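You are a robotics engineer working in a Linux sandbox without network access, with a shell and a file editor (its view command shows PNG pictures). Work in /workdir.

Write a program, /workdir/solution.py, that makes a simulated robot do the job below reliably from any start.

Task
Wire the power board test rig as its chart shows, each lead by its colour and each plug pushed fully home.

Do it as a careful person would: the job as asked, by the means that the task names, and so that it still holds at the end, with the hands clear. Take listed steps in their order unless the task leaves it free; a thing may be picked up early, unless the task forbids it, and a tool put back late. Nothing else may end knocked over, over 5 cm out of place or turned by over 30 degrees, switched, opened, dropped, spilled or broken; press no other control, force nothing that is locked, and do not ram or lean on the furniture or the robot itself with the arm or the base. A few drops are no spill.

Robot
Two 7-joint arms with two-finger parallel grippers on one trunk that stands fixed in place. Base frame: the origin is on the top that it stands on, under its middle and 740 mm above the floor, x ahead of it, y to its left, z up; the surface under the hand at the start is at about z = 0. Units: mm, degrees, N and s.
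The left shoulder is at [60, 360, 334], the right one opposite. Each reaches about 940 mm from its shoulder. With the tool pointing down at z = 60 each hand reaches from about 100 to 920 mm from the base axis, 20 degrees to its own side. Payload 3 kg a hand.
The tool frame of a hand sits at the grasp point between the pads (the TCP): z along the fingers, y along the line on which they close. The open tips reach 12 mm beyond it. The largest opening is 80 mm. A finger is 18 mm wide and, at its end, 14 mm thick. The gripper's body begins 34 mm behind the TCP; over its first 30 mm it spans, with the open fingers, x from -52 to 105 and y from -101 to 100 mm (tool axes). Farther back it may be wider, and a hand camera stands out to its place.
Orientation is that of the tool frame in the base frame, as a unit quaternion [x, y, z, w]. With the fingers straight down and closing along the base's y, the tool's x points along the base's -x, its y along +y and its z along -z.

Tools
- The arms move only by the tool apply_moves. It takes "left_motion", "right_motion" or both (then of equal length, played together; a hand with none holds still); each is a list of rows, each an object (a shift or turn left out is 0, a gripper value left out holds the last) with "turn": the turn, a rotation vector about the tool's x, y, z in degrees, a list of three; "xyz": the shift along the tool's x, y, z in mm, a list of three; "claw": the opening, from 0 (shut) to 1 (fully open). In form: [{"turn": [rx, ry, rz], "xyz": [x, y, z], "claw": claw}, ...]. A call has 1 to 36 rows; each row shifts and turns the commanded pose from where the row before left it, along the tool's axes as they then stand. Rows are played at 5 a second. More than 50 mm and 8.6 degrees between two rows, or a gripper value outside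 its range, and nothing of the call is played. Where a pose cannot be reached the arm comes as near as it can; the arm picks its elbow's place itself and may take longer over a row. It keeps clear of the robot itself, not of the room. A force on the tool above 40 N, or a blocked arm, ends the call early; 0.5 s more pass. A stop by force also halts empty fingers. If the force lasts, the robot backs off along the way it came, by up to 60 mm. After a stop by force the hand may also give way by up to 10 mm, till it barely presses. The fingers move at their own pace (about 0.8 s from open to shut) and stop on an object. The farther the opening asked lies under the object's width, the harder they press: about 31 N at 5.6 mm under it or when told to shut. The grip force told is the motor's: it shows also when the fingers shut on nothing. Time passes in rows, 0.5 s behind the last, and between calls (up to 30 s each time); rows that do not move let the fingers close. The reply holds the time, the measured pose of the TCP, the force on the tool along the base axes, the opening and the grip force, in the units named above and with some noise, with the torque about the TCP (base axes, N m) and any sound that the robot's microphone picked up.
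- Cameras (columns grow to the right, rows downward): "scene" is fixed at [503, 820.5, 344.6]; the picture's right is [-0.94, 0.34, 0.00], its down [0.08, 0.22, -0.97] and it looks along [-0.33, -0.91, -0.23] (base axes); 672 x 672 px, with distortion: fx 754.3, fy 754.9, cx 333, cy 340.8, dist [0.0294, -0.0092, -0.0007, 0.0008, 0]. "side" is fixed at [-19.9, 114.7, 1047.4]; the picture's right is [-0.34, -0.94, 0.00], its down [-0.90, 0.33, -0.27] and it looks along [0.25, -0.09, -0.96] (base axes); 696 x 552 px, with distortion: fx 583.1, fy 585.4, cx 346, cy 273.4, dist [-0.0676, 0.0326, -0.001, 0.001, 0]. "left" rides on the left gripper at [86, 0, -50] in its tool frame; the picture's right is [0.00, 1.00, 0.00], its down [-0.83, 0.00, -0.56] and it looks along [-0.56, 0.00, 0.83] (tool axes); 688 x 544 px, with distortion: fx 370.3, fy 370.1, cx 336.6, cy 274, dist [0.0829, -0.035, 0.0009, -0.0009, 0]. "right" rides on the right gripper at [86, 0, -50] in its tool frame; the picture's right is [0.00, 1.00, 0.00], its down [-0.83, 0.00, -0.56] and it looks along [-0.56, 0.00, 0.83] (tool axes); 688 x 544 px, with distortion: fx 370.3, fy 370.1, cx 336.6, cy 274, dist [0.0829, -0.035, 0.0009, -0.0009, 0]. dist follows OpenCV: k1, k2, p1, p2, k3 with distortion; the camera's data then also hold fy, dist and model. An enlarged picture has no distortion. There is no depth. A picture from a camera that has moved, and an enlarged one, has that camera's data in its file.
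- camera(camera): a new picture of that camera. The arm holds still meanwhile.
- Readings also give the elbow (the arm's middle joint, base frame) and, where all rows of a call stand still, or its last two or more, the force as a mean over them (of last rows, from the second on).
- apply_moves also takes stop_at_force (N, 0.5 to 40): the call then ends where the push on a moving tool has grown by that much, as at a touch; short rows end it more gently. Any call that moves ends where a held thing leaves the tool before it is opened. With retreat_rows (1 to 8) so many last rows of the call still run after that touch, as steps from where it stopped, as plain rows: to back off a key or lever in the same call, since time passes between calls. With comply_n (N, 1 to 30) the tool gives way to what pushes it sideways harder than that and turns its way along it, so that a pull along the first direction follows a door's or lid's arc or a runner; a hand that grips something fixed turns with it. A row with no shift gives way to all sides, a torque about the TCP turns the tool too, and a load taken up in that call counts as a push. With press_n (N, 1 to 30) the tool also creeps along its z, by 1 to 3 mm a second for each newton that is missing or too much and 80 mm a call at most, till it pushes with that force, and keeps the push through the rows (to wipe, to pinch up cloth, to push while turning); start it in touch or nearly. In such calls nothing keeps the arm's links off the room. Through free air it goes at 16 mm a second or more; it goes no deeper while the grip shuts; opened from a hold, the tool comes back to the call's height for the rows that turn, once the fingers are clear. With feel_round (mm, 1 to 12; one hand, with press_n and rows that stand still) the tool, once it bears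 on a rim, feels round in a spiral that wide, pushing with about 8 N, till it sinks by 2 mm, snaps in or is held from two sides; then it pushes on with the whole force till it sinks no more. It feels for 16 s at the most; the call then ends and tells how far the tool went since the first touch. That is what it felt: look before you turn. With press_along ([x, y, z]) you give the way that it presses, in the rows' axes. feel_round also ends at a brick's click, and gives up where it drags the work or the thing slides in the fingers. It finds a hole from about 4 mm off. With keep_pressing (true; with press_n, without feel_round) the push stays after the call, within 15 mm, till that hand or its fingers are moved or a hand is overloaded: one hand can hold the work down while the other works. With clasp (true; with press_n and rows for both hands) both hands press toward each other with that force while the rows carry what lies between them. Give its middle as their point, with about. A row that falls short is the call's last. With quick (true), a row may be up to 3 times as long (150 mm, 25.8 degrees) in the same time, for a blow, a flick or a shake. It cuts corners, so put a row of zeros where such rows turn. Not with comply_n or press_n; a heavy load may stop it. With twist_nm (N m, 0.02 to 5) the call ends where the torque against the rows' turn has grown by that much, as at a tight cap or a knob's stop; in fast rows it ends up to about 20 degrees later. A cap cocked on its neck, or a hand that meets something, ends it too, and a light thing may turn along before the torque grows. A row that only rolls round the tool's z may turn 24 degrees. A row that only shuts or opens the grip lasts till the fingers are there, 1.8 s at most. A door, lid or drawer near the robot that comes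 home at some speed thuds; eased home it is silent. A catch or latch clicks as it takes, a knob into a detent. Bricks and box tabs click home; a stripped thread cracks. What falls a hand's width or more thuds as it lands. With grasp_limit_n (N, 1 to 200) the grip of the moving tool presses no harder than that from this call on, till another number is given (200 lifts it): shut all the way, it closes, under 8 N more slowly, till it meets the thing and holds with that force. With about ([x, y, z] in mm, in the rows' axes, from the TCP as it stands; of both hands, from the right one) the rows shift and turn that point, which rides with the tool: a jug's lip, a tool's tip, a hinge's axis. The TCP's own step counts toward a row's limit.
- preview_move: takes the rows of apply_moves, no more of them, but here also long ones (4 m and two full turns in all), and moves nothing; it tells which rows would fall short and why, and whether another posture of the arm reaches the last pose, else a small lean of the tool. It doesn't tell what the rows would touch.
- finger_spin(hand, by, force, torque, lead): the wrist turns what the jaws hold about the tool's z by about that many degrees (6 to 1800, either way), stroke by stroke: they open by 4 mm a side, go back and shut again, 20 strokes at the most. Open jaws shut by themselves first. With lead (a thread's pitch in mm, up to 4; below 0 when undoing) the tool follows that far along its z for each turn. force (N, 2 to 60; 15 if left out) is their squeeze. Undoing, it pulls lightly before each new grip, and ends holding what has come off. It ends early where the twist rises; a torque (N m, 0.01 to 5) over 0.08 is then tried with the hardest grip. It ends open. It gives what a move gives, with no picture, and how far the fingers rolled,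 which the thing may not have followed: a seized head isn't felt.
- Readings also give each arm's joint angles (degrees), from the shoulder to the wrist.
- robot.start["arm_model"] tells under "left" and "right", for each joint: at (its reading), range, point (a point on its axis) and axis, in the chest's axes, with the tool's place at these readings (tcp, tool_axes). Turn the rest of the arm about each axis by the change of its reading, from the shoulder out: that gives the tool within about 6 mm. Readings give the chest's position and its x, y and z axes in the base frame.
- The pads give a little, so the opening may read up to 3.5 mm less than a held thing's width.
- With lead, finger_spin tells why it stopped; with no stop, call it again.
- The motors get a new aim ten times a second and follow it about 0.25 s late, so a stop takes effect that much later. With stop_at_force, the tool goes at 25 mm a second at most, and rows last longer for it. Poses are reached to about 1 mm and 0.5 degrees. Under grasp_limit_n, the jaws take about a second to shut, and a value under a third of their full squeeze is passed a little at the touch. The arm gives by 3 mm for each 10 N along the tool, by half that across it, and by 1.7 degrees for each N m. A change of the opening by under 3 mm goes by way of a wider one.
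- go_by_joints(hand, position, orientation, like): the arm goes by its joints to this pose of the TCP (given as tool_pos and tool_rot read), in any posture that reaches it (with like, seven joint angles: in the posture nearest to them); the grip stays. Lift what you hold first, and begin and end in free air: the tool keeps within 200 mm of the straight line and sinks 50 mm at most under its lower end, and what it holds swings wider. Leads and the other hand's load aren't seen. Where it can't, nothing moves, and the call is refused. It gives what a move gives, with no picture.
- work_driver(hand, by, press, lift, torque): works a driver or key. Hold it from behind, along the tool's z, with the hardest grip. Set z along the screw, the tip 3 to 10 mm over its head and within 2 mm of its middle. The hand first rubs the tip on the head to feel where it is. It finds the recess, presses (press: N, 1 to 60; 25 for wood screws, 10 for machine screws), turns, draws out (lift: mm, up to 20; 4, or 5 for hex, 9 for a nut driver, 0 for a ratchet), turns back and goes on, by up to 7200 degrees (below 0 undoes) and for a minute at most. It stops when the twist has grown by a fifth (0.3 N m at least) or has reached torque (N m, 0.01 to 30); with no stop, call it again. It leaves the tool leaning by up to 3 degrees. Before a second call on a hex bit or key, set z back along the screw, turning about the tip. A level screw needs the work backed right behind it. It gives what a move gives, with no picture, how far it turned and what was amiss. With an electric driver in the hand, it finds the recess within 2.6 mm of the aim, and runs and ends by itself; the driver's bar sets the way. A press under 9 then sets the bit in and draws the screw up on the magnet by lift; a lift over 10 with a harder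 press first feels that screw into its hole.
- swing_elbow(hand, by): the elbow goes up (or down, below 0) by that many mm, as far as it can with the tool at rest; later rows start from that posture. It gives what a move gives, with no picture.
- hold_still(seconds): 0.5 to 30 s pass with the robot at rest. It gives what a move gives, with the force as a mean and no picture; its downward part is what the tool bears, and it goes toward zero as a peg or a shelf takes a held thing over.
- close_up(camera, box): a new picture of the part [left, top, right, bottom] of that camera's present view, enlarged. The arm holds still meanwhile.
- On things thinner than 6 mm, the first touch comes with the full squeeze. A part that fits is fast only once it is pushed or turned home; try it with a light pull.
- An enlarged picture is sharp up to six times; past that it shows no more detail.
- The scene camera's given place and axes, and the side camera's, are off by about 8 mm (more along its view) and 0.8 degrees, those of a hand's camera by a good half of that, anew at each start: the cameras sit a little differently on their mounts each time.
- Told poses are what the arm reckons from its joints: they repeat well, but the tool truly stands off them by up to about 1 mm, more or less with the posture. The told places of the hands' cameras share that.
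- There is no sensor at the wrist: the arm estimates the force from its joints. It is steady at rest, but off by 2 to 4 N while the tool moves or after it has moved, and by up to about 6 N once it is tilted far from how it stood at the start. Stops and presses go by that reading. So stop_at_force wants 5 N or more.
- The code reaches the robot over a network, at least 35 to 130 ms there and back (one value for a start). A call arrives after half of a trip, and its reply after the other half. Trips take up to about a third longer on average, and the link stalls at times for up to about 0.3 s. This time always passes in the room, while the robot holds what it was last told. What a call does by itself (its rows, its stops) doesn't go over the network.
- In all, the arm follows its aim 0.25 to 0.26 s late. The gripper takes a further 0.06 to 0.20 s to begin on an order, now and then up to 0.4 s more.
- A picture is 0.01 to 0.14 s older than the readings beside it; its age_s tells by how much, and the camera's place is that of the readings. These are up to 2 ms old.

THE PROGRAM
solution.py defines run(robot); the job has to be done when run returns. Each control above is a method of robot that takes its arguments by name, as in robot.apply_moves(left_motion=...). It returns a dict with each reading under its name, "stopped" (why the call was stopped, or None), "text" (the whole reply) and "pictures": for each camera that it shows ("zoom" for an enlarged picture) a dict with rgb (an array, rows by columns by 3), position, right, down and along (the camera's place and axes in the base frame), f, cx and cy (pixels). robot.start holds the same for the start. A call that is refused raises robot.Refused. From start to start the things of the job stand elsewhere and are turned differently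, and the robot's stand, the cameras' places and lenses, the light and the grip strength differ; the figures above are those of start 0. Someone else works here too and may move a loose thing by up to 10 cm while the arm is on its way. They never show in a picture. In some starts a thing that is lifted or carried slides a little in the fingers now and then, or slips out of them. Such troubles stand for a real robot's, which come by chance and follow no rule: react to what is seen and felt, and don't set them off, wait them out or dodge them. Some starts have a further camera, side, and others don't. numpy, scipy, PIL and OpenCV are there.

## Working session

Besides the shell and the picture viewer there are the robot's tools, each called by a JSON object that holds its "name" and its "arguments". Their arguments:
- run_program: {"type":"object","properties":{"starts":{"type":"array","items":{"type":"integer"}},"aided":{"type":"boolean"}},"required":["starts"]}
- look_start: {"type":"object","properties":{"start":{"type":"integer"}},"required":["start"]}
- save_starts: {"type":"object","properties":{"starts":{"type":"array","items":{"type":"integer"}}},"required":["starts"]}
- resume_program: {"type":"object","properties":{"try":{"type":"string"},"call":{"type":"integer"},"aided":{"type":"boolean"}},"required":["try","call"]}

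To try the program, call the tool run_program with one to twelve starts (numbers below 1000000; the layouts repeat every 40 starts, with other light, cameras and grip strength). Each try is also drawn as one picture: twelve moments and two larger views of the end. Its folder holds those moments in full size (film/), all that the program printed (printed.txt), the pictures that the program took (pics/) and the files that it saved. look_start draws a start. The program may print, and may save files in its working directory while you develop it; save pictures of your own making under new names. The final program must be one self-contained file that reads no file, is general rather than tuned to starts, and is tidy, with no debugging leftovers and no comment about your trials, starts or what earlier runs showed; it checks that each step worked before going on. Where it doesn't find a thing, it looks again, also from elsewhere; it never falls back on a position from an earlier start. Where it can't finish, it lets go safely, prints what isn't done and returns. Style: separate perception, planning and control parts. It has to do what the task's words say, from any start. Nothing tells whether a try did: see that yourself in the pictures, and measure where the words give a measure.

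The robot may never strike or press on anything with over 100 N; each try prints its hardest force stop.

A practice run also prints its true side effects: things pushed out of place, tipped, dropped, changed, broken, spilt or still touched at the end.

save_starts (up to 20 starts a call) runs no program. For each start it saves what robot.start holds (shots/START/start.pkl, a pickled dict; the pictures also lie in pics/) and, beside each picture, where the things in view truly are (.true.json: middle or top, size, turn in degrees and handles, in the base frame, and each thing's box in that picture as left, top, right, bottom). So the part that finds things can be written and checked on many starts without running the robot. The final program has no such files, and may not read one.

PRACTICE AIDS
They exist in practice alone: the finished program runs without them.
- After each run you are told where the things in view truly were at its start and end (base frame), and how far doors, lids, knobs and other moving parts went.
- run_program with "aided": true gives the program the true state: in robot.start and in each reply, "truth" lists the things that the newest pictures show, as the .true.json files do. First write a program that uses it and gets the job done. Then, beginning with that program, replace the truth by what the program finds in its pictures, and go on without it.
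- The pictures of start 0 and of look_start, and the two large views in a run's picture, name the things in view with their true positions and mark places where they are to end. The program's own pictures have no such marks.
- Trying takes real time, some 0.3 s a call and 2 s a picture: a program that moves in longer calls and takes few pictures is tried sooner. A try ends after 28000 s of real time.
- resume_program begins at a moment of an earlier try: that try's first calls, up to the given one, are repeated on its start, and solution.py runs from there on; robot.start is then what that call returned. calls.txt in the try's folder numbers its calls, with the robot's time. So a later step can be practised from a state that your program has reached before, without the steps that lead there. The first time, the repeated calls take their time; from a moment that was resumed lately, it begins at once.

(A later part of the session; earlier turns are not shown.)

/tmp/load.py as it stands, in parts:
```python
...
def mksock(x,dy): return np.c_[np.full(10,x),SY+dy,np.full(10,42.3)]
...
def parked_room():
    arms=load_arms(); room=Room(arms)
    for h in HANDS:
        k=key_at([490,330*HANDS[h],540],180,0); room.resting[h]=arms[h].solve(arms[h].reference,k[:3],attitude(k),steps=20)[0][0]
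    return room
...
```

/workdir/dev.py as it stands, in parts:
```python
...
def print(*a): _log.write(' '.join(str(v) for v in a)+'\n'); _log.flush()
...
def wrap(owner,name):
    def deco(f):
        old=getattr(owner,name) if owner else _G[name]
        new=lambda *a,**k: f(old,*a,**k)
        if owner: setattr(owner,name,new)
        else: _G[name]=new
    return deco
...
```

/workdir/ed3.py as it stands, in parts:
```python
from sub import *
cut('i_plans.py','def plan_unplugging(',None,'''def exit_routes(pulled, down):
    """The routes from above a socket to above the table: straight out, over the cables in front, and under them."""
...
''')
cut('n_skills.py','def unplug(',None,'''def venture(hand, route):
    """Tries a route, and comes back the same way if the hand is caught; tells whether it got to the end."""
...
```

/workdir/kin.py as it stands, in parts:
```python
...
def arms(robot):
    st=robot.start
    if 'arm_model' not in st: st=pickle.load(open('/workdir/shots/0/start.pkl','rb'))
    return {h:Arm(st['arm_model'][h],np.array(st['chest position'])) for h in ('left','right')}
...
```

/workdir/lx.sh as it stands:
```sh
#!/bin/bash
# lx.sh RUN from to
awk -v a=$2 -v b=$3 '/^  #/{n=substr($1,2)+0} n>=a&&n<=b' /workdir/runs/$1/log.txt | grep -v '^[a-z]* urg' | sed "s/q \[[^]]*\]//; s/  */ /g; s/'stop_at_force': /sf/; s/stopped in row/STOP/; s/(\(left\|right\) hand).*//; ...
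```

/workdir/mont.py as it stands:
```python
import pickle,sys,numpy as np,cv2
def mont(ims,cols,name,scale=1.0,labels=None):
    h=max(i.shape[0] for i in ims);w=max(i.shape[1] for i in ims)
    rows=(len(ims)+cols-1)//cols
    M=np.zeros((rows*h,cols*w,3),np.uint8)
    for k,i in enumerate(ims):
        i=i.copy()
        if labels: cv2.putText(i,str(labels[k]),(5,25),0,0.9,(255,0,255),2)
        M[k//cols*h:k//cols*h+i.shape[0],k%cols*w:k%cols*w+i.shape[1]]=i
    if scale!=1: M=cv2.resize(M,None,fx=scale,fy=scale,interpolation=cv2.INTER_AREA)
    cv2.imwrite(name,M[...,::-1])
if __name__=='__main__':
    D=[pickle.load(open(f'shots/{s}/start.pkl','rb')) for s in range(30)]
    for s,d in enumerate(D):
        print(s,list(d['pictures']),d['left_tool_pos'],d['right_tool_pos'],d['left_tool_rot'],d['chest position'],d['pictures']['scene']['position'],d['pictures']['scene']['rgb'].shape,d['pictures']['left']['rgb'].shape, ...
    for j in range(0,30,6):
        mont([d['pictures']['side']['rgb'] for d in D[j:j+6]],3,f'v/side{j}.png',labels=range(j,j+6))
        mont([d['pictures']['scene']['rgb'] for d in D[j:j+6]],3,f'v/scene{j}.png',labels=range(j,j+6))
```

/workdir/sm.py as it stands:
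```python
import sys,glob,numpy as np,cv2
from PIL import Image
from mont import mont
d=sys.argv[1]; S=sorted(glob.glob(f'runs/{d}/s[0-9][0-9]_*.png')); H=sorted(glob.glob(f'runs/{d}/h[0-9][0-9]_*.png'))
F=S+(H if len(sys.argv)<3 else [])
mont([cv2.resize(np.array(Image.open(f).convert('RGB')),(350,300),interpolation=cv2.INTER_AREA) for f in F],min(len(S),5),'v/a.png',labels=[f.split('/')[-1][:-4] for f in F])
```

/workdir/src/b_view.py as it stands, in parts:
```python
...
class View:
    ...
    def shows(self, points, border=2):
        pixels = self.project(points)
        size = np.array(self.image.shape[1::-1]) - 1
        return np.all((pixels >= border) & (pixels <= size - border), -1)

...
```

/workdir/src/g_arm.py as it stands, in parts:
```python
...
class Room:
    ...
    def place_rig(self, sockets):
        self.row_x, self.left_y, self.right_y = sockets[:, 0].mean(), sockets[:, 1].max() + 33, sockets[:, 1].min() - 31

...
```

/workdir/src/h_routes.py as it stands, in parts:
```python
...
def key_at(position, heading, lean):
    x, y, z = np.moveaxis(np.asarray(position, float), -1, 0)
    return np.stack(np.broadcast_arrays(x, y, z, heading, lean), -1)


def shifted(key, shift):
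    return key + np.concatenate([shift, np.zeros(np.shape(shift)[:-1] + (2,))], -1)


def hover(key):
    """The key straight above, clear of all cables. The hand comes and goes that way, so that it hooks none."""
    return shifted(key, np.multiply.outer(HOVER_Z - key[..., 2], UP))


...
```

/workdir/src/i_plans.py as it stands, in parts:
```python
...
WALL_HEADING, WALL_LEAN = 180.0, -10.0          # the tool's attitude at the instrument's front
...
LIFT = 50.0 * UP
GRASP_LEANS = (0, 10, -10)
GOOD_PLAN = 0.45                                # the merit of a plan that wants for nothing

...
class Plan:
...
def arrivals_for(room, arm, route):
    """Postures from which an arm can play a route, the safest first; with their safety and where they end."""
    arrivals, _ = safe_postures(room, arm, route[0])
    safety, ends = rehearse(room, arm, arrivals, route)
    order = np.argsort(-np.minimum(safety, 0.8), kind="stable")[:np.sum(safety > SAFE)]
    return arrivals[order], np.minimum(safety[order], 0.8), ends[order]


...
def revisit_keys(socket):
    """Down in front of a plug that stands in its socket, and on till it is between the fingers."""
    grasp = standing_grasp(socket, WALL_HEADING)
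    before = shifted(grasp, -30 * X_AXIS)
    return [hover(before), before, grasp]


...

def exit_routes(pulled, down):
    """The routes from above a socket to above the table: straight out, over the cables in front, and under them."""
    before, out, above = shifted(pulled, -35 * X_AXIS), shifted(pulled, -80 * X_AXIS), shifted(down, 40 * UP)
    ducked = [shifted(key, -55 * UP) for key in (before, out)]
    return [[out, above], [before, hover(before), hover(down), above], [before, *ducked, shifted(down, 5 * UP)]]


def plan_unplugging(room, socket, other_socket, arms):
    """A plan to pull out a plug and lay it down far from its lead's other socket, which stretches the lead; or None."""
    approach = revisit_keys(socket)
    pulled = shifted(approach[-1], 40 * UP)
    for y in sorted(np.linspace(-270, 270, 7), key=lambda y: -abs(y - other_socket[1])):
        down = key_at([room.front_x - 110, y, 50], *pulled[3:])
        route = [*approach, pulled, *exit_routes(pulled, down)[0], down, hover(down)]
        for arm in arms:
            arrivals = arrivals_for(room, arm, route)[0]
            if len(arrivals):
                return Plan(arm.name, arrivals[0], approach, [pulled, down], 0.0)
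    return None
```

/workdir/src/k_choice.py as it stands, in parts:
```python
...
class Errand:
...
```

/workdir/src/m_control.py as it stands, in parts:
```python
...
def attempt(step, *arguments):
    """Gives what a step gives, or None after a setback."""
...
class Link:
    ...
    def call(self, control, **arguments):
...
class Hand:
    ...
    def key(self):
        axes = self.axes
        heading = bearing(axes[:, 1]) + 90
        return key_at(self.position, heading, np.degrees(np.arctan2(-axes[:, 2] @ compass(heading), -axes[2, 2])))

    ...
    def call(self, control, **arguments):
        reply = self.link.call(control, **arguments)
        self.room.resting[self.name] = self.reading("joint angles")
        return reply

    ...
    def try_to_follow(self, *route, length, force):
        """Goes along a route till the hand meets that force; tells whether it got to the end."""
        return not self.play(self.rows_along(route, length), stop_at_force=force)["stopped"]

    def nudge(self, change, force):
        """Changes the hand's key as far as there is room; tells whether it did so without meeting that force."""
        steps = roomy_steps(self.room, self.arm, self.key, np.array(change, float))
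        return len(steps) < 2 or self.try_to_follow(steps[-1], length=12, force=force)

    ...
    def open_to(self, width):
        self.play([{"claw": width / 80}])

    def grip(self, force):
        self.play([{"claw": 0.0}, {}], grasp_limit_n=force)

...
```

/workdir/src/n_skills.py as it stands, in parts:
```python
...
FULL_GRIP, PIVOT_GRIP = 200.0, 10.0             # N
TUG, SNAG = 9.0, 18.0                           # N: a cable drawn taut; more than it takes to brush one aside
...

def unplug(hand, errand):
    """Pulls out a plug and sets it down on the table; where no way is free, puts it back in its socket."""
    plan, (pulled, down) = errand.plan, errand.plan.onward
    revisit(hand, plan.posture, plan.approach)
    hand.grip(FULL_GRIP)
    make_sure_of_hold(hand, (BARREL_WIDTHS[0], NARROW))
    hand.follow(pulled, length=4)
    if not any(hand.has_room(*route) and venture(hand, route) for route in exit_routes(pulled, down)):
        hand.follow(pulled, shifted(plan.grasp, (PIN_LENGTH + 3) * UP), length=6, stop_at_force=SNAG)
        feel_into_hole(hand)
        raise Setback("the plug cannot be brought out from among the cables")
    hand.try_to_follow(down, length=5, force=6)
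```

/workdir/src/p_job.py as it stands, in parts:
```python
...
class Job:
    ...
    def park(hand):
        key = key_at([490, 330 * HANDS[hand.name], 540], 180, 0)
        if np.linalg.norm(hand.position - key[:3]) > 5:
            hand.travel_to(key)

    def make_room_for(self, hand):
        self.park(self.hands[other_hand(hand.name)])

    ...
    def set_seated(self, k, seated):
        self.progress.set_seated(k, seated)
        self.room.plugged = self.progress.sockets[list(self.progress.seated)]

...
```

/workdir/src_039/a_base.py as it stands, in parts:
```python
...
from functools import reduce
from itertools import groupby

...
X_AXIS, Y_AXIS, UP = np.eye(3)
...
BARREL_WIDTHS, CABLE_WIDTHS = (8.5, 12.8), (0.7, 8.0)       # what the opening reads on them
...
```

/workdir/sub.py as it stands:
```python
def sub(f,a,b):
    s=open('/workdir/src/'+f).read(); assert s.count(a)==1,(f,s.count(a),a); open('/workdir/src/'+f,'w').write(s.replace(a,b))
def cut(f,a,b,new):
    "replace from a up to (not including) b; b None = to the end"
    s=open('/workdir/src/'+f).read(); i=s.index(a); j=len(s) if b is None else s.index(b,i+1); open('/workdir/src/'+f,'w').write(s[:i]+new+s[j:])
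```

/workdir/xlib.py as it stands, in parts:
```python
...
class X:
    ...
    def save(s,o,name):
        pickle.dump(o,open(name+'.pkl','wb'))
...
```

View /workdir/v/a.png

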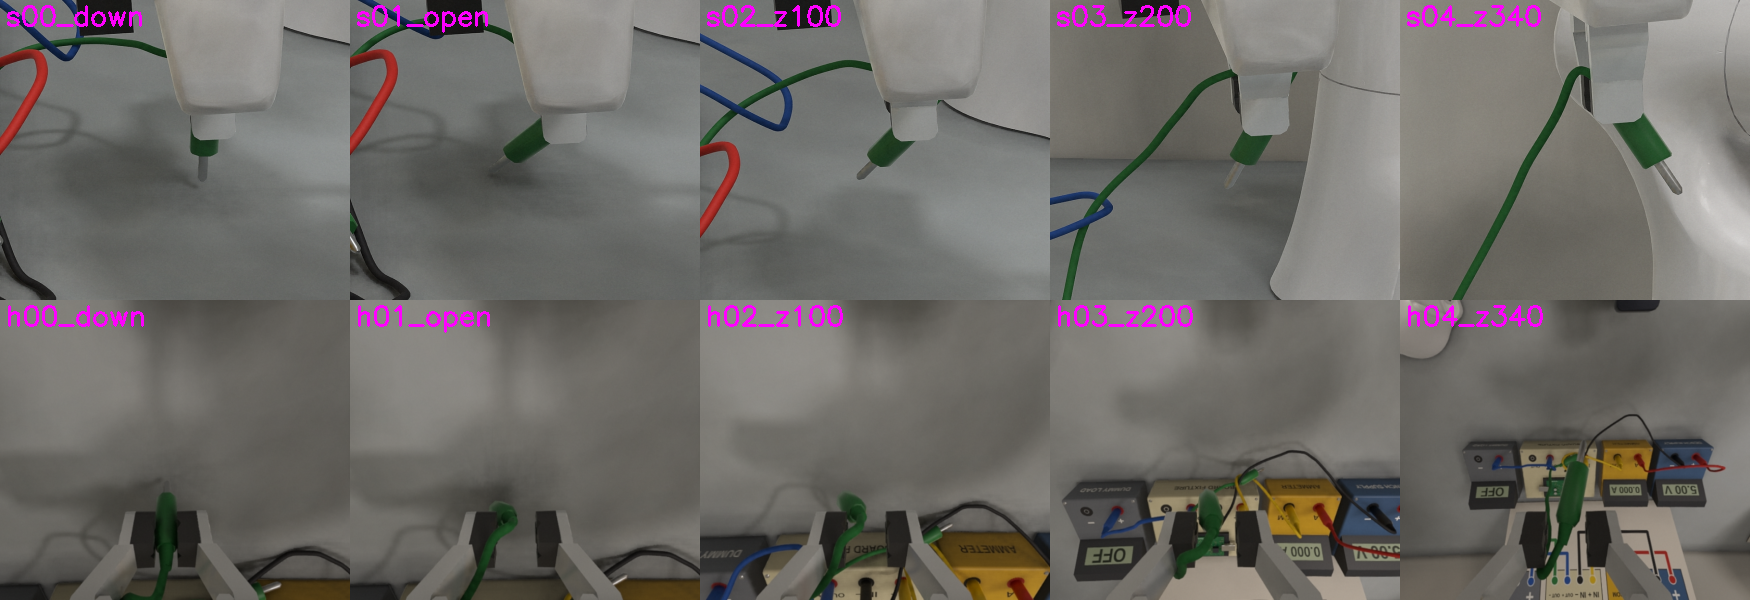

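```bash
cd /workdir; cat > ed6.py <<'E'
from sub import *
cut('i_plans.py','def exit_routes(',None,'''def exit_routes(pulled, down):
    """The routes from above a socket to above the table: straight out, over the cables in front, and under them."""
    before, out, above = shifted(pulled, -35 * X_AXIS), shifted(pulled, -80 * X_AXIS), shifted(down, 45 * UP)
    ducked = [shifted(key, -55 * UP) for key in (before, out)]
    return [[out, above], [before, hover(before), hover(down), above], [before, *ducked, shifted(down, 12 * UP)]]


def toppling_keys(touch):
    """From where the pin of a held, slanting plug touches the table, the keys that roll the plug flat."""
    slants = np.radians(np.linspace(14, 68, 5))
    arc = touch[2] / np.cos(slants[0]) * np.column_stack([np.sin(slants), 0 * slants, np.cos(slants)])
    return shifted(touch, arc - arc[0])


def plan_unplugging(room, socket, other_socket, arms):
    """A plan to pull out a plug and lay it down far from its lead's other socket, which stretches the lead; or None."""
    approach = revisit_keys(socket)
    pulled = shifted(approach[-1], 40 * UP)
    for y in sorted(np.linspace(-270, 270, 13), key=lambda y: -abs(y - other_socket[1])):
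        down = key_at([room.front_x - 125, y, 43], WALL_HEADING, -20)
        flat = toppling_keys(down)[-1]
        route = [*approach, pulled, *exit_routes(pulled, down)[0], down, flat, hover(flat)]
        for arm in arms:
            arrivals = arrivals_for(room, arm, route)[0]
            if len(arrivals):
                return Plan(arm.name, arrivals[0], approach, [pulled, down], 0.0)
    return None
''')
sub('n_skills.py','''    hand.try_to_follow(down, length=5, force=6)
''','''    lay_down(hand, down)
''')
sub('n_skills.py','''def unplug(hand, errand):
    """Pulls out a plug and sets it down''','''def lay_down(hand, down):
    """Lays a plug that is held upright flat on the table. Let go upright, it would hang by its cable on a finger."""
    hand.try_to_follow(shifted(down, 12 * UP), length=8, force=SNAG)
    hand.try_to_follow(shifted(down, -7 * UP), length=1.5, force=5)
    hand.grip(PIVOT_GRIP)
    hand.try_to_follow(*toppling_keys(hand.key), length=2.5, force=SNAG)


def unplug(hand, errand):
    """Pulls out a plug and lays it down''')
E
python3 ed6.py; cat > e4.py <<'E'
from PIL import Image
_n=[0]
def snap(job,hand,tag):
    Image.fromarray(np.asarray(job.link.call('camera',camera=hand.name)['pictures'][hand.name]['rgb'])).save(f's{_n[0]:02d}_{tag}.png'); _n[0]+=1
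def work(job):
    S=job.progress.sockets
    for k,o in ((7,9),(6,6),(8,6),(3,3),(4,3),(0,0),(2,0)):
        plan=plan_unplugging(job.room,S[k],S[o],list(job.room.arms.values()))
        print('UNPLUG',k,plan and (plan.hand,plan.onward[-1]))
        if not plan: continue
        if k==o:   # anchored at the other end: lay it near
            plan.onward[-1][1]=S[k][1]*0.6
        hand=job.hands[plan.hand]; job.make_room_for(hand)
        attempt(unplug,hand,Errand('unplug','green',None,plan,0,k)); job.set_seated(k,False)
        if k!=o: snap(job,hand,f'{k}down')
        attempt(withdraw,hand)
        if k!=o: snap(job,hand,f'{k}up')
        job.park(hand)
Job.work=work; Job.finish=lambda job:None
E
./mk.sh e4.py 039_start4 617
```

```text
(no output)
```

{"name": "resume_program", "arguments": {"try": "039_start4", "call": 617, "aided": true}}

```text
start 4: the program ran to its end; ended at 1698 s after 99 calls; force stops 0; side effects: red test lead is still touched; picture: runs/043_start4/film.png
truly, at the start (base frame, mm): red test lead middle [69.0, -50.0, 2.0]; red banana plug middle [49.0, 100.0, 6.0], turned 3.0 degrees; red banana plug middle [90.0, -201.0, 6.0], turned 2.0 degrees; yellow test lead middle [133.0, 13.0, 2.0]; yellow banana plug middle [157.0, 163.0, 6.0], turned -14.0 degrees; yellow banana plug middle [109.0, -137.0, 6.0], turned -14.0 degrees; black test lead middle [211.0, -8.0, 3.0]; black banana plug middle [220.0, 194.0, 6.0], turned -20.0 degrees; black banana plug middle [238.0, -211.0, 6.0], turned 1.0 degrees; blue test lead middle [184.0, -166.0, 2.0]; blue banana plug middle [172.0, -15.0, 6.0], turned -1.0 degrees; blue banana plug middle [195.0, -318.0, 6.0], turned -1.0 degrees; green test lead middle [216.0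, -92.0, 2.0]; green banana plug middle [241.0, 57.0, 6.0], turned -21.0 degrees; green banana plug middle [203.0, -244.0, 6.0], turned -11.0 degrees; wiring chart middle [551.0, -36.0, 133.0], turned -90.0 degrees
truly, at the end (base frame, mm): red test lead middle [472.0, 359.0, 480.0]; red banana plug middle [449.0, 366.0, 374.0], turned 176.0 degrees; red banana plug middle [503.0, 334.0, 490.0], turned 17.0 degrees; yellow test lead middle [155.0, -112.0, 14.0]; yellow banana plug middle [205.0, -41.0, 14.0], turned 13.0 degrees; yellow banana plug middle [107.0, -127.0, 6.0], turned 1.0 degrees; black test lead middle [258.0, 4.0, 72.0]; black banana plug middle [308.0, 138.0, 50.0], turned -175.0 degrees; black banana plug middle [308.0, -93.0, 49.0], turned 40.0 degrees; blue test lead middle [247.0, 26.0, 23.0]; blue banana plug middle [217.0, -69.0, 6.0], turned 40.0 degrees; blue banana plug middle [205.0, 64.0, 7.0], turned -150.0 degrees; green test lead middle [225.0, -164.0, 50.0]; green banana plug middle [308.0, -169.0, 49.0], turned 180.0 degrees; green banana plug middle [146.0, -66.0, 6.0], turned -164.0 degrees
```

```bash
cd /workdir; python3 sm.py 043_start4 s; ./lx.sh 043_start4 617 720 | grep -v 'go_by\|camera' | cut -c1-110
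```

```text
 #618 r 1 [158.0, 150.0, 258.7] F [0.0, -1.0, -0.8] w 19.8
 #621 r 24 {sf18.0} [308.5, -131.7, 70.3] F [1.0, -2.2, -0.6] w 19.8
 #622 r 2 {'grasp_limit_n': 200.0} [308.4, -131.5, 70.3] F [0.0, -0.7, -0.3] w 10.8
 #623 r 11 [307.8, -131.6, 110.4] F [2.0, -0.6, -0.9] w 10.6 pop
HEARD 623 pop
 #624 r 8 {sf18.0} [228.3, -130.7, 110.2] F [-0.1, -1.1, -0.8] w 10.6
 #625 r 9 {sf18.0} [164.9, -78.1, 86.5] F [0.6, -1.7, -1.7] w 10.6
 #626 r 4 {sf18.0} [163.6, -78.2, 55.3] F [1.0, -1.6, -0.4] w 10.6
 #627 r 13 {sf5} [164.0, -78.5, 42.2] F [0.9, -1.4, 0.4] w 10.6 STOP 11 
 #628 r 2 {'grasp_limit_n': 10.0} [164.1, -78.6, 42.2] F [0.7, -1.4, 0.3] w 11.2
 #629 r 21 {sf18.0} [193.4, -77.7, 16.7] F [1.9, -1.3, 3.6] w 11.2
 #630 r 1 [193.1, -78.1, 15.7] F [0.5, -1.0, 0.3] w 20.2
 #631 r 28 {sf9.0} [192.3, -80.3, 193.2] F [4.9, -4.9, -3.5] w 20.9 STOP 16 
 #632 r 14 {sf9.0} [193.3, -80.5, 29.1] F [2.8, -1.8, 0.8] w 20.2
 #633 r 7 {sf9.0} [113.2, -80.1, 28.8] F [2.3, -1.8, -0.6] w 19.8
 #634 r 5 {sf9.0} [112.6, -80.1, 78.3] F [1.2, -0.8, -1.7] w 19.8
HEARD 635 thud
UNPLUG 8 ('left', array([164.1, 135. , 43. , 180. , -20. ]))
 #637 l 1 [490.1, 329.9, 540.5] F [-1.3, -0.2, -1.9] w 19.6
 #641 l 24 {sf18.0} [307.6, -239.9, 70.2] F [-1.6, -0.8, -0.9] w 19.6
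 #642 l 2 {'grasp_limit_n': 200.0} [307.6, -239.8, 70.2] F [-1.0, -0.4, -0.5] w 10.8
 #643 l 11 [308.7, -240.3, 110.0] F [-2.1, 0.1, -2.1] w 10.8 pop
HEARD 643 pop
 #644 l 9 {sf18.0} [228.2, -240.8, 109.9] F [-0.7, -1.3, -0.4] w 10.8
 #645 l 36 {sf18.0} [167.7, 104.3, 88.6] F [-0.7, -1.1, -1.3] w 10.6
 #646 l 3 {sf18.0} [162.3, 134.2, 86.7] F [-1.3, -0.6, -0.8] w 10.6
 #647 l 4 {sf18.0} [164.1, 133.7, 55.0] F [-1.5, -1.8, -0.7] w 10.6
 #648 l 13 {sf5} [164.8, 134.5, 42.7] F [-1.6, -0.8, 0.1] w 10.6 STOP 10 
 #649 l 2 {'grasp_limit_n': 10.0} [163.8, 134.6, 42.7] F [-1.2, -2.1, -0.8] w 11.2
 #650 l 21 {sf18.0} [194.4, 135.3, 16.3] F [-1.7, -1.1, 1.0] w 11.2
 #652 l 1 [194.4, 135.3, 16.2] F [-1.9, -1.6, -0.5] w 20.2
 #653 l 27 {sf9.0} [194.7, 135.4, 340.3] F [-0.4, -2.5, -1.5] w 20.2
UNPLUG 3 ('left', array([ 164.1, -180. , 43. , 180. , -20. ]))
 #656 l 1 [490.0, 329.9, 539.6] F [-1.1, -0.2, -1.3] w 20.2
 #658 l 24 {sf18.0} [308.1, 15.8, 69.9] F [-2.4, -0.7, 0.8] w 20.2
 #659 l 2 {'grasp_limit_n': 200.0} [307.9, 15.8, 70.0] F [-2.1, -0.1, 0.7] w 10.6
 #660 l 11 [307.7, 15.4, 111.1] F [-0.8, 0.1, -2.2] w 10.6 pop
HEARD 660 pop
 #661 l 8 {sf18.0} [228.0, 16.1, 110.3] F [-0.2, -0.2, -0.6] w 10.6
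 #662 l 7 {sf18.0} [164.5, 8.9, 88.4] F [-0.7, -1.7, -0.5] w 10.6
 #663 l 5 {sf18.0} [163.8, 9.2, 54.6] F [-0.7, -0.5, -0.8] w 10.6
 #664 l 13 {sf5} [164.0, 8.9, 42.9] F [-1.0, 0.0, -0.8] w 10.6 STOP 10 
 #665 l 2 {'grasp_limit_n': 10.0} [164.0, 8.9, 42.9] F [-1.0, 0.2, -0.8] w 11.2
 #666 l 21 {sf18.0} [194.6, 9.8, 17.1] F [-1.5, -1.4, 2.6] w 11.2
 #667 l 1 [194.5, 9.8, 15.9] F [-1.7, -1.0, -0.6] w 20.3
 #668 l 28 {sf9.0} [192.9, 10.1, 341.6] F [-0.7, -1.8, -1.5] w 20.2
UNPLUG 4 ('left', array([ 164.1, -180. , 43. , 180. , -20. ]))
 #670 l 1 [489.5, 329.9, 539.7] F [-0.7, -0.6, -0.4] w 20.2
 #672 l 24 {sf18.0} [307.7, -55.5, 70.2] F [-3.6, 0.3, -0.9] w 20.2
 #673 l 2 {'grasp_limit_n': 200.0} [307.6, -55.5, 70.4] F [-3.0, -1.1, -0.1] w 10.6
 #674 l 11 [308.9, -55.8, 109.6] F [-0.6, -1.4, -2.3] w 10.6 pop
HEARD 674 pop
 #675 l 9 {sf18.0} [228.8, -55.1, 110.7] F [0.0, 0.3, -1.2] w 10.6
 #676 l 15 {sf18.0} [162.8, -179.3, 88.6] F [0.1, -0.1, -1.2] w 10.6
 #677 l 5 {sf18.0} [164.2, -179.7, 54.5] F [-1.7, -1.0, 0.2] w 10.6
 #678 l 13 {sf5} [164.1, -179.8, 43.3] F [-0.5, -1.2, 0.3] w 10.6 STOP 10 
 #679 l 2 {'grasp_limit_n': 10.0} [164.1, -179.8, 43.3] F [-0.9, -1.8, 0.4] w 11.2
 #680 l 21 {sf18.0} [195.0, -180.1, 17.3] F [-1.8, -0.8, 2.5] w 11.2
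 #682 l 1 [195.1, -180.2, 16.7] F [-1.7, -0.3, -0.5] w 20.0
 #683 l 27 {sf9.0} [195.4, -179.1, 338.4] F [-0.9, -1.4, -1.2] w 20.0 thud
HEARD 683 thud
UNPLUG 0 ('right', array([164.1, -90. , 43. , 180. , -20. ]))
 #686 r 1 [490.0, -329.9, 540.1] F [1.3, -0.5, 0.2] w 19.6
 #689 r 24 {sf18.0} [308.0, 182.0, 69.9] F [-0.2, -1.5, -1.1] w 19.6
 #690 r 2 {'grasp_limit_n': 200.0} [307.9, 182.2, 70.1] F [0.9, -1.1, -1.2] w 10.8
 #691 r 11 [308.1, 180.3, 110.8] F [0.4, -0.1, -0.5] w 10.8 pop
HEARD 691 pop
 #692 r 8 {sf18.0} [227.9, 182.1, 110.4] F [0.6, -0.1, -1.6] w 11.0
 #693 r 10 {sf18.0} [164.2, 108.9, 88.4] F [0.8, -0.3, -1.3] w 10.8
 #694 r 5 {sf18.0} [164.6, 108.9, 54.7] F [0.5, -1.3, -1.1] w 10.8
 #695 r 13 {sf5} [164.3, 109.3, 42.8] F [0.3, 0.6, -0.2] w 10.8 STOP 10 
 #696 r 2 {'grasp_limit_n': 10.0} [164.4, 109.3, 42.8] F [0.6, 1.0, -0.3] w 11.2
 #697 r 21 {sf18.0} [194.9, 109.2, 16.8] F [0.4, -1.1, 1.7] w 11.2
 #698 r 1 [194.8, 109.4, 16.8] F [0.6, -1.2, 0.4] w 20.2
 #699 r 27 {sf9.0} [193.0, 107.2, 338.2] F [0.6, -1.8, -1.2] w 20.2
UNPLUG 2 ('left', array([ 164.1, -180. , 43. , 180. , -20. ]))
 #701 l 1 [489.7, 330.0, 540.3] F [-0.5, -0.3, 0.4] w 20.0
 #703 l 24 {sf18.0} [307.4, 60.4, 69.8] F [-1.6, -0.4, -1.2] w 20.0
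 #704 l 2 {'grasp_limit_n': 200.0} [307.4, 60.4, 69.8] F [-1.5, 0.3, -1.6] w 10.6
 #705 l 11 [308.4, 58.5, 110.7] F [-0.4, -1.2, -1.5] w 10.6 pop
HEARD 705 pop
 #706 l 9 {sf18.0} [228.6, 59.2, 110.2] F [0.5, 0.8, -2.0] w 10.6
 #707 l 25 {sf18.0} [164.5, -181.1, 88.6] F [0.0, -0.3, -0.1] w 10.6
 #708 l 5 {sf18.0} [164.2, -180.1, 55.6] F [-1.2, -0.3, 0.3] w 10.6
 #709 l 14 {sf5} [163.5, -180.5, 42.7] F [-1.4, -1.0, 1.0] w 10.6 STOP 12 
 #710 l 2 {'grasp_limit_n': 10.0} [163.5, -180.5, 42.7] F [-1.5, -0.8, 0.6] w 11.2
 #711 l 21 {sf18.0} [194.7, -180.4, 17.4] F [-1.8, 0.3, 3.6] w 11.2
 #713 l 1 [194.1, -180.1, 15.8] F [-1.2, -0.7, 0.9] w 20.2
 #714 l 28 {sf9.0} [193.6, -181.0, 341.3] F [-0.8, -1.1, -0.9] w 20.2
```

View /workdir/v/a.png

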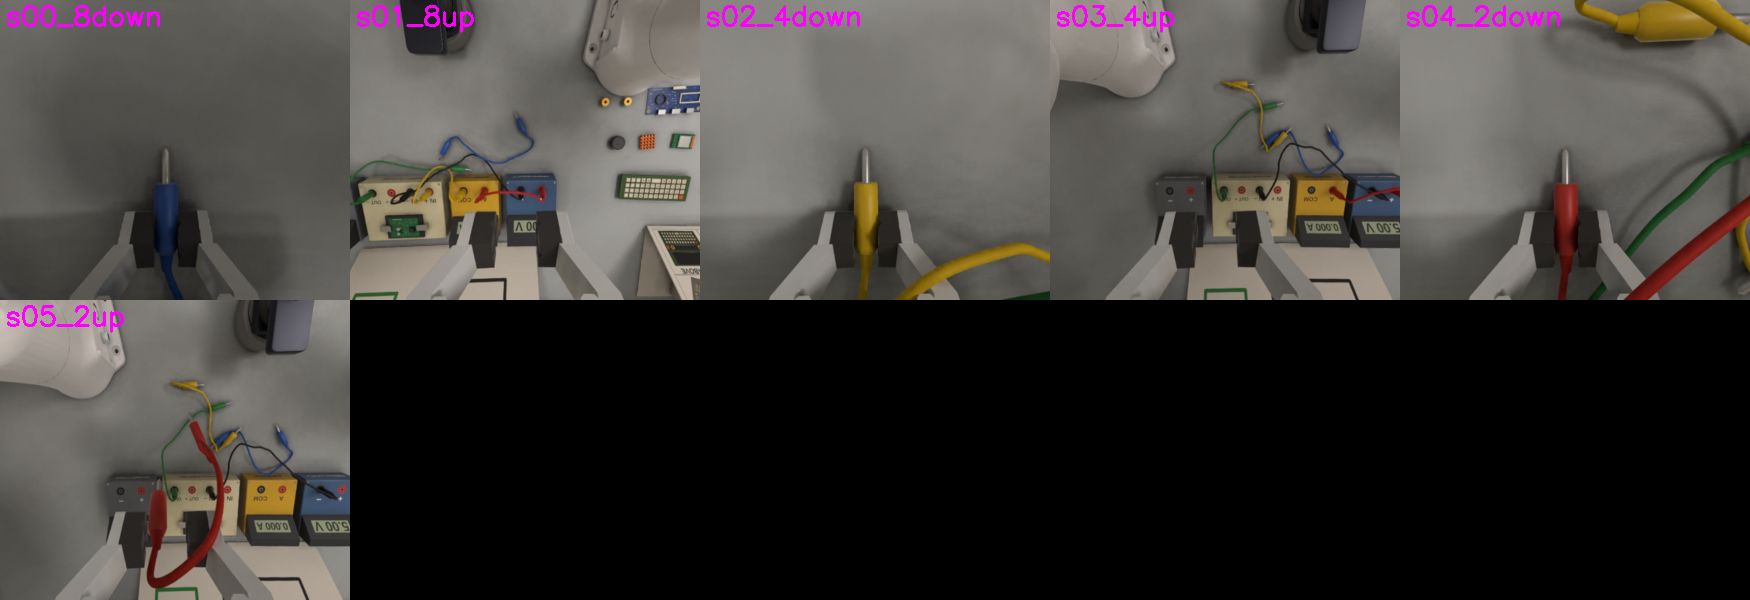

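```bash
cd /workdir; cat > ed7.py <<'E'
from sub import *
cut('i_plans.py','def exit_routes(',None,'''def exit_routes(pulled, down):
    """The routes from above a socket to above the table: straight out, over the cables in front, and under them."""
    before, out = shifted(pulled, -35 * X_AXIS), shifted(pulled, -80 * X_AXIS)
    above = key_at(down[:3] + (-25, 0, 45), *pulled[3:])
    ducked = [shifted(key, (55 - key[2]) * UP) for key in (before, out, above)]
    return [[out, above], [before, hover(before), hover(above), above], [before, *ducked]]


def toppling_keys(touch):
    """From where the pin of a held, slanting plug touches the table, the keys that roll it flat towards the robot."""
    slants = np.radians(np.linspace(12, 68, 5))
    arc = touch[2] / np.cos(slants[0]) * np.column_stack([-np.sin(slants), 0 * slants, np.cos(slants)])
    return shifted(touch, arc - arc[0])


def plan_unplugging(room, socket, other_socket, arms):
    """A plan to pull out a plug and lay it down far from its lead's other socket, which stretches the lead; or None."""
    approach = revisit_keys(socket)
    pulled = shifted(approach[-1], 40 * UP)
    for y in sorted(np.linspace(-270, 270, 13), key=lambda y: -abs(y - other_socket[1])):
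        down = key_at([room.front_x - 80, y, 43], WALL_HEADING, 6)
        flat = toppling_keys(down)[-1]
        route = [*approach, pulled, *exit_routes(pulled, down)[0], down, flat, flat + SLIP_OUT, hover(flat + SLIP_OUT)]
        for arm in arms:
            arrivals = arrivals_for(room, arm, route)[0]
            if len(arrivals):
                return Plan(arm.name, arrivals[0], approach, [pulled, down], 0.0)
    return None
''')
sub('i_plans.py','''GRASP_LEANS = (0, 10, -10)
''','''SLIP_OUT = np.array([-55, 0, 10, 0, -20])       # the change of key that frees the fingers from a plug just laid down
GRASP_LEANS = (0, 10, -10)
''')
cut('n_skills.py','def lay_down(','def unplug(','''def lay_down(hand, down):
    """Lays a plug that is held upright flat on the table, and slips the fingers out of its cable's bend.

    A loose lead that is simply let go is apt to hang on a finger; shutting the raised fingers tells whether it does.
    """
    hand.try_to_follow(shifted(down, 12 * UP), length=8, force=SNAG)
    hand.try_to_follow(shifted(down, -7 * UP), length=1.5, force=5)
    hand.grip(PIVOT_GRIP)
    hand.try_to_follow(*toppling_keys(hand.key), length=2.5, force=SNAG)
    flat = hand.key
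    for sideways in (0, 50, -50, 0):
        hand.open_to(70 if sideways else 30)
        hand.nudge(SLIP_OUT + (0, sideways, 0, 0, 0), TUG)
        hand.nudge((0, 0, 130, 0, 0), TUG)
        hand.grip(PIVOT_GRIP)
        if hand.opening < CABLE_WIDTHS[0]:
            return
        hand.try_to_follow(shifted(flat, 8 * UP), length=8, force=TUG)


''')
E
python3 ed7.py; cat > t30.py <<'E'
from load import *
np.set_printoptions(precision=0,suppress=True)
for x in (308,358):
  for dy in (-100,-50,0,50):
    room=parked_room(); S=mksock(x,dy); room.place_rig(S); out=[]
    for k,o in ((0,2),(2,0),(1,5),(5,1),(3,4),(4,3),(6,8),(8,6),(7,9),(9,7)):
        room.plugged=S[[j for j in range(10) if j!=o]]
        p=plan_unplugging(room,S[k],S[o],list(room.arms.values()))
        out.append(f'{k}:'+(f'{p.hand[0]}{p.onward[-1][1]:.0f}' if p else '--'))
    print(x,dy,*out,flush=True)
E
time python3 t30.py
```

```text
308 -100 0:r135 2:l-135 1:r135 5:l-135 3:r135 4:r135 6:l-90 8:-- 7:l-90 9:--
308 -50 0:r135 2:l-135 1:r135 5:l-135 3:r135 4:l-135 6:l-90 8:l-90 7:l-90 9:--
308 0 0:r135 2:l-135 1:r135 5:l-135 3:r135 4:l-135 6:r135 8:l-135 7:l-90 9:l-90
308 50 0:-- 2:r90 1:r135 5:l-135 3:r135 4:l-135 6:r135 8:l-135 7:r135 9:l-135
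358 -100 0:l-180 2:l-180 1:r180 5:l-180 3:r180 4:r180 6:l90 8:l90 7:l90 9:l90
358 -50 0:r-90 2:l-180 1:r180 5:l-180 3:r180 4:l-180 6:r180 8:l90 7:l90 9:l90
358 0 0:r-90 2:l-180 1:r180 5:l-180 3:r180 4:l-180 6:r180 8:l90 7:r180 9:l90
358 50 0:r-90 2:l-180 1:r180 5:l-180 3:l-180 4:l-180 6:r180 8:r180 7:r180 9:l90
real	1m29.656s
user	1m25.417s
sys	0m2.218s
```

```bash
cd /workdir; cat > ed8.py <<'E'
from sub import *
cut('i_plans.py','    for y in sorted(np.linspace(-270, 270, 13)',None,'''    places = sorted(np.linspace(-270, 270, 13), key=lambda y: -abs(y - other_socket[1]))
    for slip, y, arm in product((SLIP_OUT, 0.3 * SLIP_OUT), places, arms):
        down = key_at([room.front_x - 80, y, 43], WALL_HEADING, 6)
        flat = toppling_keys(down)[-1]
        route = [*approach, pulled, *exit_routes(pulled, down)[0], down, flat, flat + slip, hover(flat + slip)]
        arrivals = arrivals_for(room, arm, route)[0]
        if len(arrivals):
            return Plan(arm.name, arrivals[0], approach, [pulled, down], 0.0)
    return None
''')
sub('a_base.py','import groupby','import groupby, product')
E
python3 ed8.py; sed -i 's/(308,358)/(308,)/' t30.py; python3 t30.py; cat > e4.py <<'E'
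from PIL import Image
_n=[0]
def snap(job,hand,tag):
    Image.fromarray(np.asarray(job.link.call('camera',camera=hand.name)['pictures'][hand.name]['rgb'])).save(f's{_n[0]:02d}_{tag}.png'); _n[0]+=1
@wrap(Hand,'open_to')
def _(old,hand,w):
    if w in (30,70) and _free[0]: snap(_J[0],hand,f'open{w}')
    old(hand,w)
_free=[0]
def work(job):
    S=job.progress.sockets
    for h in job.hands.values(): job.park(h)
    for k,o in ((7,9),(8,8),(6,8),(3,3),(4,3),(0,0),(2,0),(1,1),(5,1)):
        plan=plan_unplugging(job.room,S[k],S[o] if k!=o else -S[o],list(job.room.arms.values()))
        print('UNPLUG',k,plan and (plan.hand,plan.onward[-1]))
        if not plan: continue
        _free[0]=k!=o
        hand=job.hands[plan.hand]
        attempt(unplug,hand,Errand('unplug','green',None,plan,0,k)); job.set_seated(k,False)
        attempt(withdraw,hand)
        if k!=o: snap(job,hand,f'{k}up')
        job.park(hand)
Job.work=work; Job.finish=lambda job:None
E
./mk.sh e4.py 039_start4 617
```

```text
308 -100 0:r135 2:l-135 1:r135 5:l-135 3:r135 4:r135 6:l-90 8:-- 7:l-90 9:--
308 -50 0:r135 2:l-135 1:r135 5:l-135 3:r135 4:l-135 6:l-90 8:l-90 7:l-90 9:--
308 0 0:r135 2:l-135 1:r135 5:l-135 3:r135 4:l-135 6:r135 8:l-135 7:l-90 9:l-90
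308 50 0:-- 2:r90 1:r135 5:l-135 3:r135 4:l-135 6:r135 8:l-135 7:r135 9:l-135
```

{"name": "resume_program", "arguments": {"try": "039_start4", "call": 617, "aided": true}}

```text
start 4: the program ran to its end; ended at 2075 s after 223 calls; force stops 0; side effects: none; picture: runs/044_start4/film.png
truly, at the start (base frame, mm): red test lead middle [69.0, -50.0, 2.0]; red banana plug middle [49.0, 100.0, 6.0], turned 3.0 degrees; red banana plug middle [90.0, -201.0, 6.0], turned 2.0 degrees; yellow test lead middle [133.0, 13.0, 2.0]; yellow banana plug middle [157.0, 163.0, 6.0], turned -14.0 degrees; yellow banana plug middle [109.0, -137.0, 6.0], turned -14.0 degrees; black test lead middle [211.0, -8.0, 3.0]; black banana plug middle [220.0, 194.0, 6.0], turned -20.0 degrees; black banana plug middle [238.0, -211.0, 6.0], turned 1.0 degrees; blue test lead middle [184.0, -166.0, 2.0]; blue banana plug middle [172.0, -15.0, 6.0], turned -1.0 degrees; blue banana plug middle [195.0, -318.0, 6.0], turned -1.0 degrees; green test lead middle [216.0, -92.0, 2.0]; green banana plug middle [241.0, 57.0, 6.0], turned -21.0 degrees; green banana plug middle [203.0, -244.0, 6.0], turned -11.0 degrees; wiring chart middle [551.0, -36.0, 133.0], turned -90.0 degrees
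truly, at the end (base frame, mm): red test lead middle [136.0, -58.0, 12.0]; red banana plug middle [144.0, 0.0, 6.0], turned 150.0 degrees; red banana plug middle [177.0, -138.0, 7.0], turned -65.0 degrees; yellow test lead middle [183.0, -45.0, 15.0]; yellow banana plug middle [158.0, 63.0, 6.0], turned 82.0 degrees; yellow banana plug middle [184.0, -111.0, 6.0], turned 41.0 degrees; black test lead middle [202.0, -23.0, 14.0]; black banana plug middle [203.0, 125.0, 6.0], turned -79.0 degrees; black banana plug middle [195.0, -137.0, 14.0], turned 82.0 degrees; blue test lead middle [104.0, -111.0, 16.0]; blue banana plug middle [117.0, -82.0, 8.0], turned -167.0 degrees; blue banana plug middle [157.0, -85.0, 6.0], turned 23.0 degrees; green test lead middle [194.0, -115.0, 5.0]; green banana plug middle [135.0, -95.0, 6.0], turned -41.0 degrees; green banana plug middle [215.0, -7.0, 6.0], turned 34.0 degrees
```

```bash
cd /workdir; python3 sm.py 044_start4 s; ./lx.sh 044_start4 617 900 | grep "UNPLUG\|HEARD.*thud\|SETB\|limit_n': 10\|STOP" | grep -v sf5 | cut -c1-100
```

```text
UNPLUG 7 ('left', array([209.1, -90. , 43. , 180. , 6. ]))
 #627 l 10 {sf18.0} [225.2, -148.3, 104.7] F [8.8, -6.3, -2.3] w 10.6 STOP 4 
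 #635 l 2 {'grasp_limit_n': 10.0} [209.3, -89.9, 43.7] F [-0.9, -0.1, 0.3] w 11.2
 #641 l 2 {'grasp_limit_n': 10.0} [122.9, -89.2, 156.8] F [-0.6, -2.2, 0.0] w 2.9
 #642 l 18 {sf9.0} [165.0, -91.8, 54.8] F [-0.6, 0.0, 0.6] w 2.9 STOP 15 
 #647 l 2 {'grasp_limit_n': 10.0} [114.3, -45.1, 193.6] F [-0.6, -0.2, -1.3] w 2.9
 #653 l 2 {'grasp_limit_n': 10.0} [123.0, -140.5, 167.2] F [-0.7, -0.3, -1.1] w 0.0
UNPLUG 8 ('left', array([ 209.1, -135. , 43. , 180. , 6. ]))
 #667 l 2 {'grasp_limit_n': 10.0} [209.2, -135.0, 44.5] F [0.1, -1.2, -1.1] w 11.2
 #672 l 2 {'grasp_limit_n': 10.0} [121.4, -135.1, 157.9] F [-0.1, 0.2, -1.2] w 0.4
UNPLUG 6 ('left', array([209.1, -90. , 43. , 180. , 6. ]))
 #686 l 2 {'grasp_limit_n': 10.0} [208.2, -89.9, 42.7] F [0.3, 0.2, -0.2] w 11.2
 #687 l 21 {sf18.0} [179.4, -90.0, 23.3] F [-1.3, 0.8, 0.8] w 11.2 STOP 21 
 #692 l 2 {'grasp_limit_n': 10.0} [125.3, -89.8, 162.5] F [-0.8, -1.1, -1.6] w 0.7
 #698 l 2 {'grasp_limit_n': 10.0} [150.2, -64.2, 167.0] F [-1.1, 0.3, -1.3] w 0.0
UNPLUG 3 ('right', array([209.1, 135. , 43. , 180. , 6. ]))
 #712 r 2 {'grasp_limit_n': 10.0} [209.5, 135.2, 43.1] F [0.7, -1.6, 0.2] w 11.2
 #717 r 2 {'grasp_limit_n': 10.0} [123.9, 136.0, 156.2] F [0.5, -0.5, -0.2] w 0.9
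 #722 r 2 {'grasp_limit_n': 10.0} [133.2, 173.6, 163.3] F [0.8, -0.3, -0.6] w 0.0
UNPLUG 4 ('left', array([ 209.1, -135. , 43. , 180. , 6. ]))
 #735 l 2 {'grasp_limit_n': 10.0} [209.2, -135.4, 43.1] F [0.3, 0.1, -0.5] w 11.2
 #736 l 21 {sf18.0} [179.2, -135.7, 24.6] F [-1.7, 0.2, 2.8] w 11.2 STOP 21 
 #741 l 2 {'grasp_limit_n': 10.0} [127.2, -135.8, 162.8] F [-1.7, 0.0, -2.0] w 2.3
 #747 l 2 {'grasp_limit_n': 10.0} [124.1, -85.7, 173.2] F [-1.4, -1.0, -0.4] w 0.0
UNPLUG 0 ('right', array([209.1, 135. , 43. , 180. , 6. ]))
 #762 r 2 {'grasp_limit_n': 10.0} [209.5, 135.3, 43.1] F [1.9, -0.7, 0.8] w 11.2
 #767 r 2 {'grasp_limit_n': 10.0} [123.8, 134.4, 156.1] F [-0.5, -0.6, -1.7] w 0.7
 #768 r 18 {sf9.0} [176.4, 134.5, 26.5] F [0.1, -1.0, 0.7] w 0.0 STOP 18 
 #772 r 2 {'grasp_limit_n': 10.0} [136.5, 171.0, 163.2] F [1.2, -0.2, -0.2] w 0.0
UNPLUG 2 ('left', array([ 209.1, -135. , 43. , 180. , 6. ]))
 #787 l 2 {'grasp_limit_n': 10.0} [208.4, -135.4, 50.1] F [-0.7, 0.3, 2.4] w 11.2
 #791 l 5 {sf9.0} [160.0, -136.0, 24.2] F [0.4, -0.2, 1.8] w 30.1 STOP 2 
 #793 l 2 {'grasp_limit_n': 10.0} [159.9, -135.5, 153.5] F [-0.5, -0.1, -1.0] w 0.5
UNPLUG 1 ('right', array([209.1, 135. , 43. , 180. , 6. ]))
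 #807 r 2 {'grasp_limit_n': 10.0} [209.4, 135.2, 42.9] F [0.4, -0.9, -1.2] w 11.5
 #812 r 2 {'grasp_limit_n': 10.0} [123.0, 134.7, 156.0] F [0.2, -0.7, -0.1] w 2.9
 #817 r 2 {'grasp_limit_n': 10.0} [137.2, 169.7, 162.0] F [0.8, -1.7, -0.3] w 0.0
UNPLUG 5 ('left', array([ 209.1, -135. , 43. , 180. , 6. ]))
 #830 l 2 {'grasp_limit_n': 10.0} [208.4, -134.4, 45.9] F [-0.7, -0.1, 1.7] w 11.2
 #834 l 5 {sf9.0} [164.7, -136.1, 23.2] F [-1.2, -0.5, 3.4] w 30.1 STOP 2 
 #836 l 2 {'grasp_limit_n': 10.0} [164.9, -135.4, 152.2] F [-1.2, 0.3, -0.5] w 0.0
```

View /workdir/v/a.png

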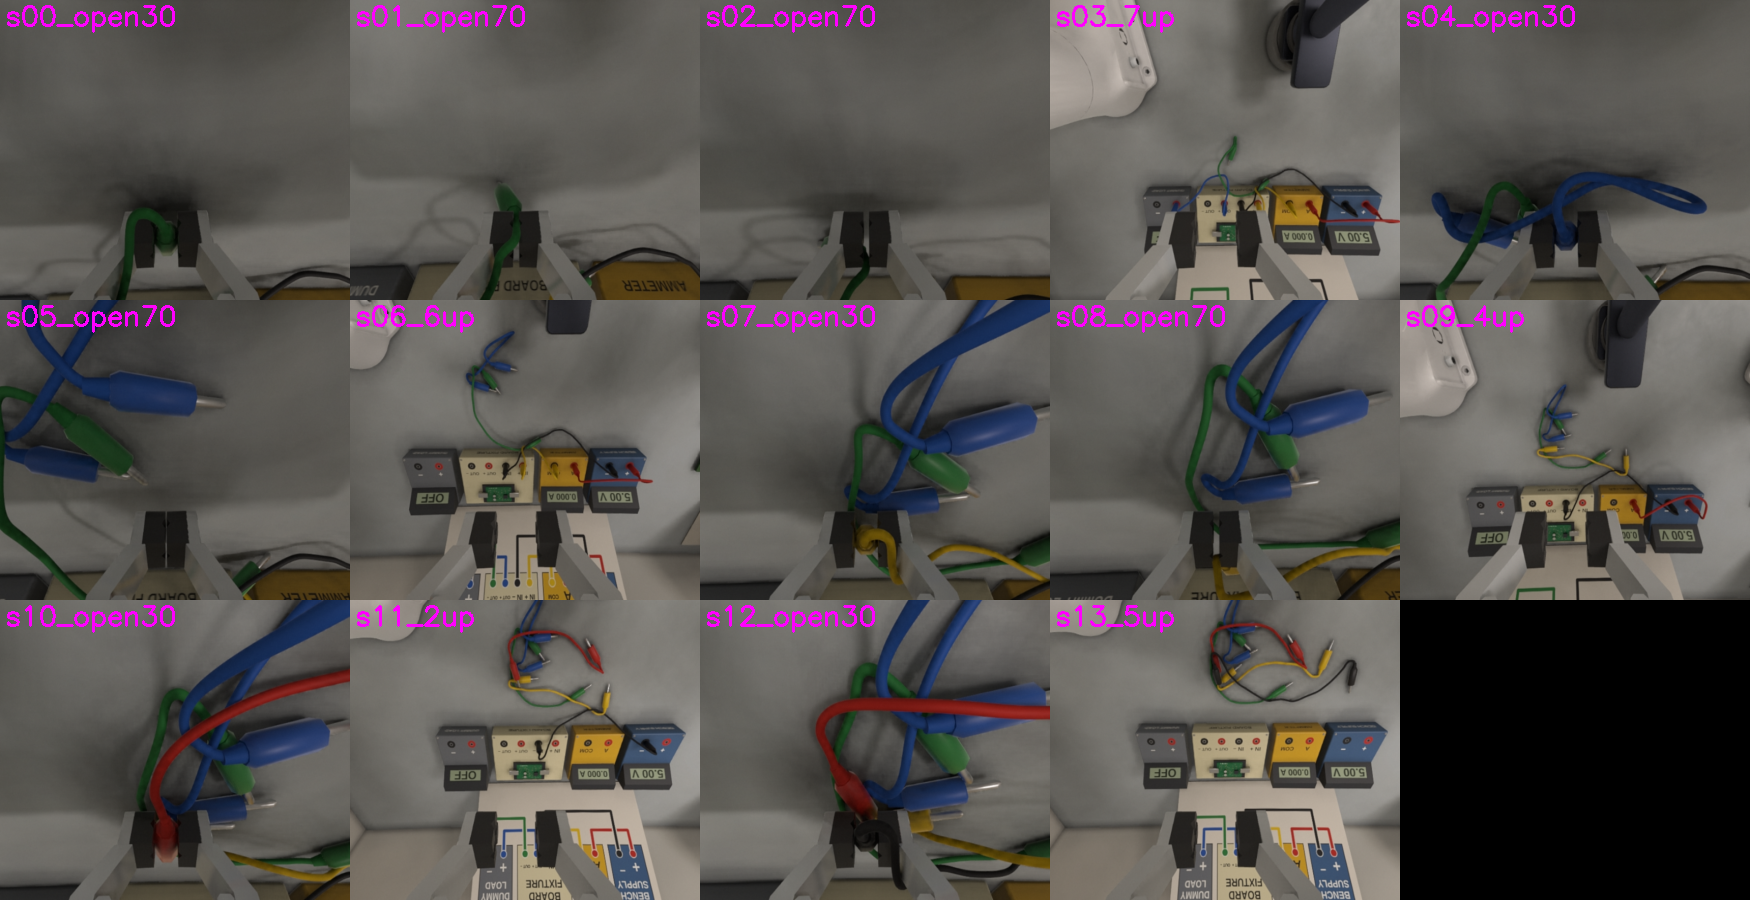

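```bash
cd /workdir; cat > ed9.py <<'E'
from sub import *
cut('n_skills.py','def lay_down(','def unplug(','''def lay_down(hand, down, trailing):
    """Lays a plug that is held upright flat on the table, and slips the fingers out from under its cable.

    The cable trails to one side (a sign of y). It is apt to hang on a finger, which shutting the raised fingers shows.
    """
    hand.try_to_follow(shifted(down, 12 * UP), length=8, force=SNAG)
    hand.try_to_follow(shifted(down, -7 * UP), length=1.5, force=5)
    hand.grip(PIVOT_GRIP)
    hand.try_to_follow(*toppling_keys(hand.key), length=2.5, force=SNAG)
    flat = hand.key
    for sideways in trailing * np.array([50, -50, 70, -70, 0]):
        hand.open_to(70)
        for change in ((0, sideways, 5, 0, 0), SLIP_OUT, (0, 0, 130, 0, 0)):
            hand.nudge(change, TUG)
        hand.grip(PIVOT_GRIP)
        if hand.opening < 1.5:
            return
        hand.try_to_follow(shifted(flat, 8 * UP), length=8, force=TUG)


''')
sub('n_skills.py','''    lay_down(hand, down)
''','''    lay_down(hand, down, np.sign(pulled[1] - down[1]))
''')
sub('i_plans.py','''[-55, 0, 10, 0, -20]''','''[-45, 0, 10, 0, -20]''')
E
python3 ed9.py; ./mk.sh e2.py; rm -rf src_045; cp -r src src_045
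```

```text
(no output)
```

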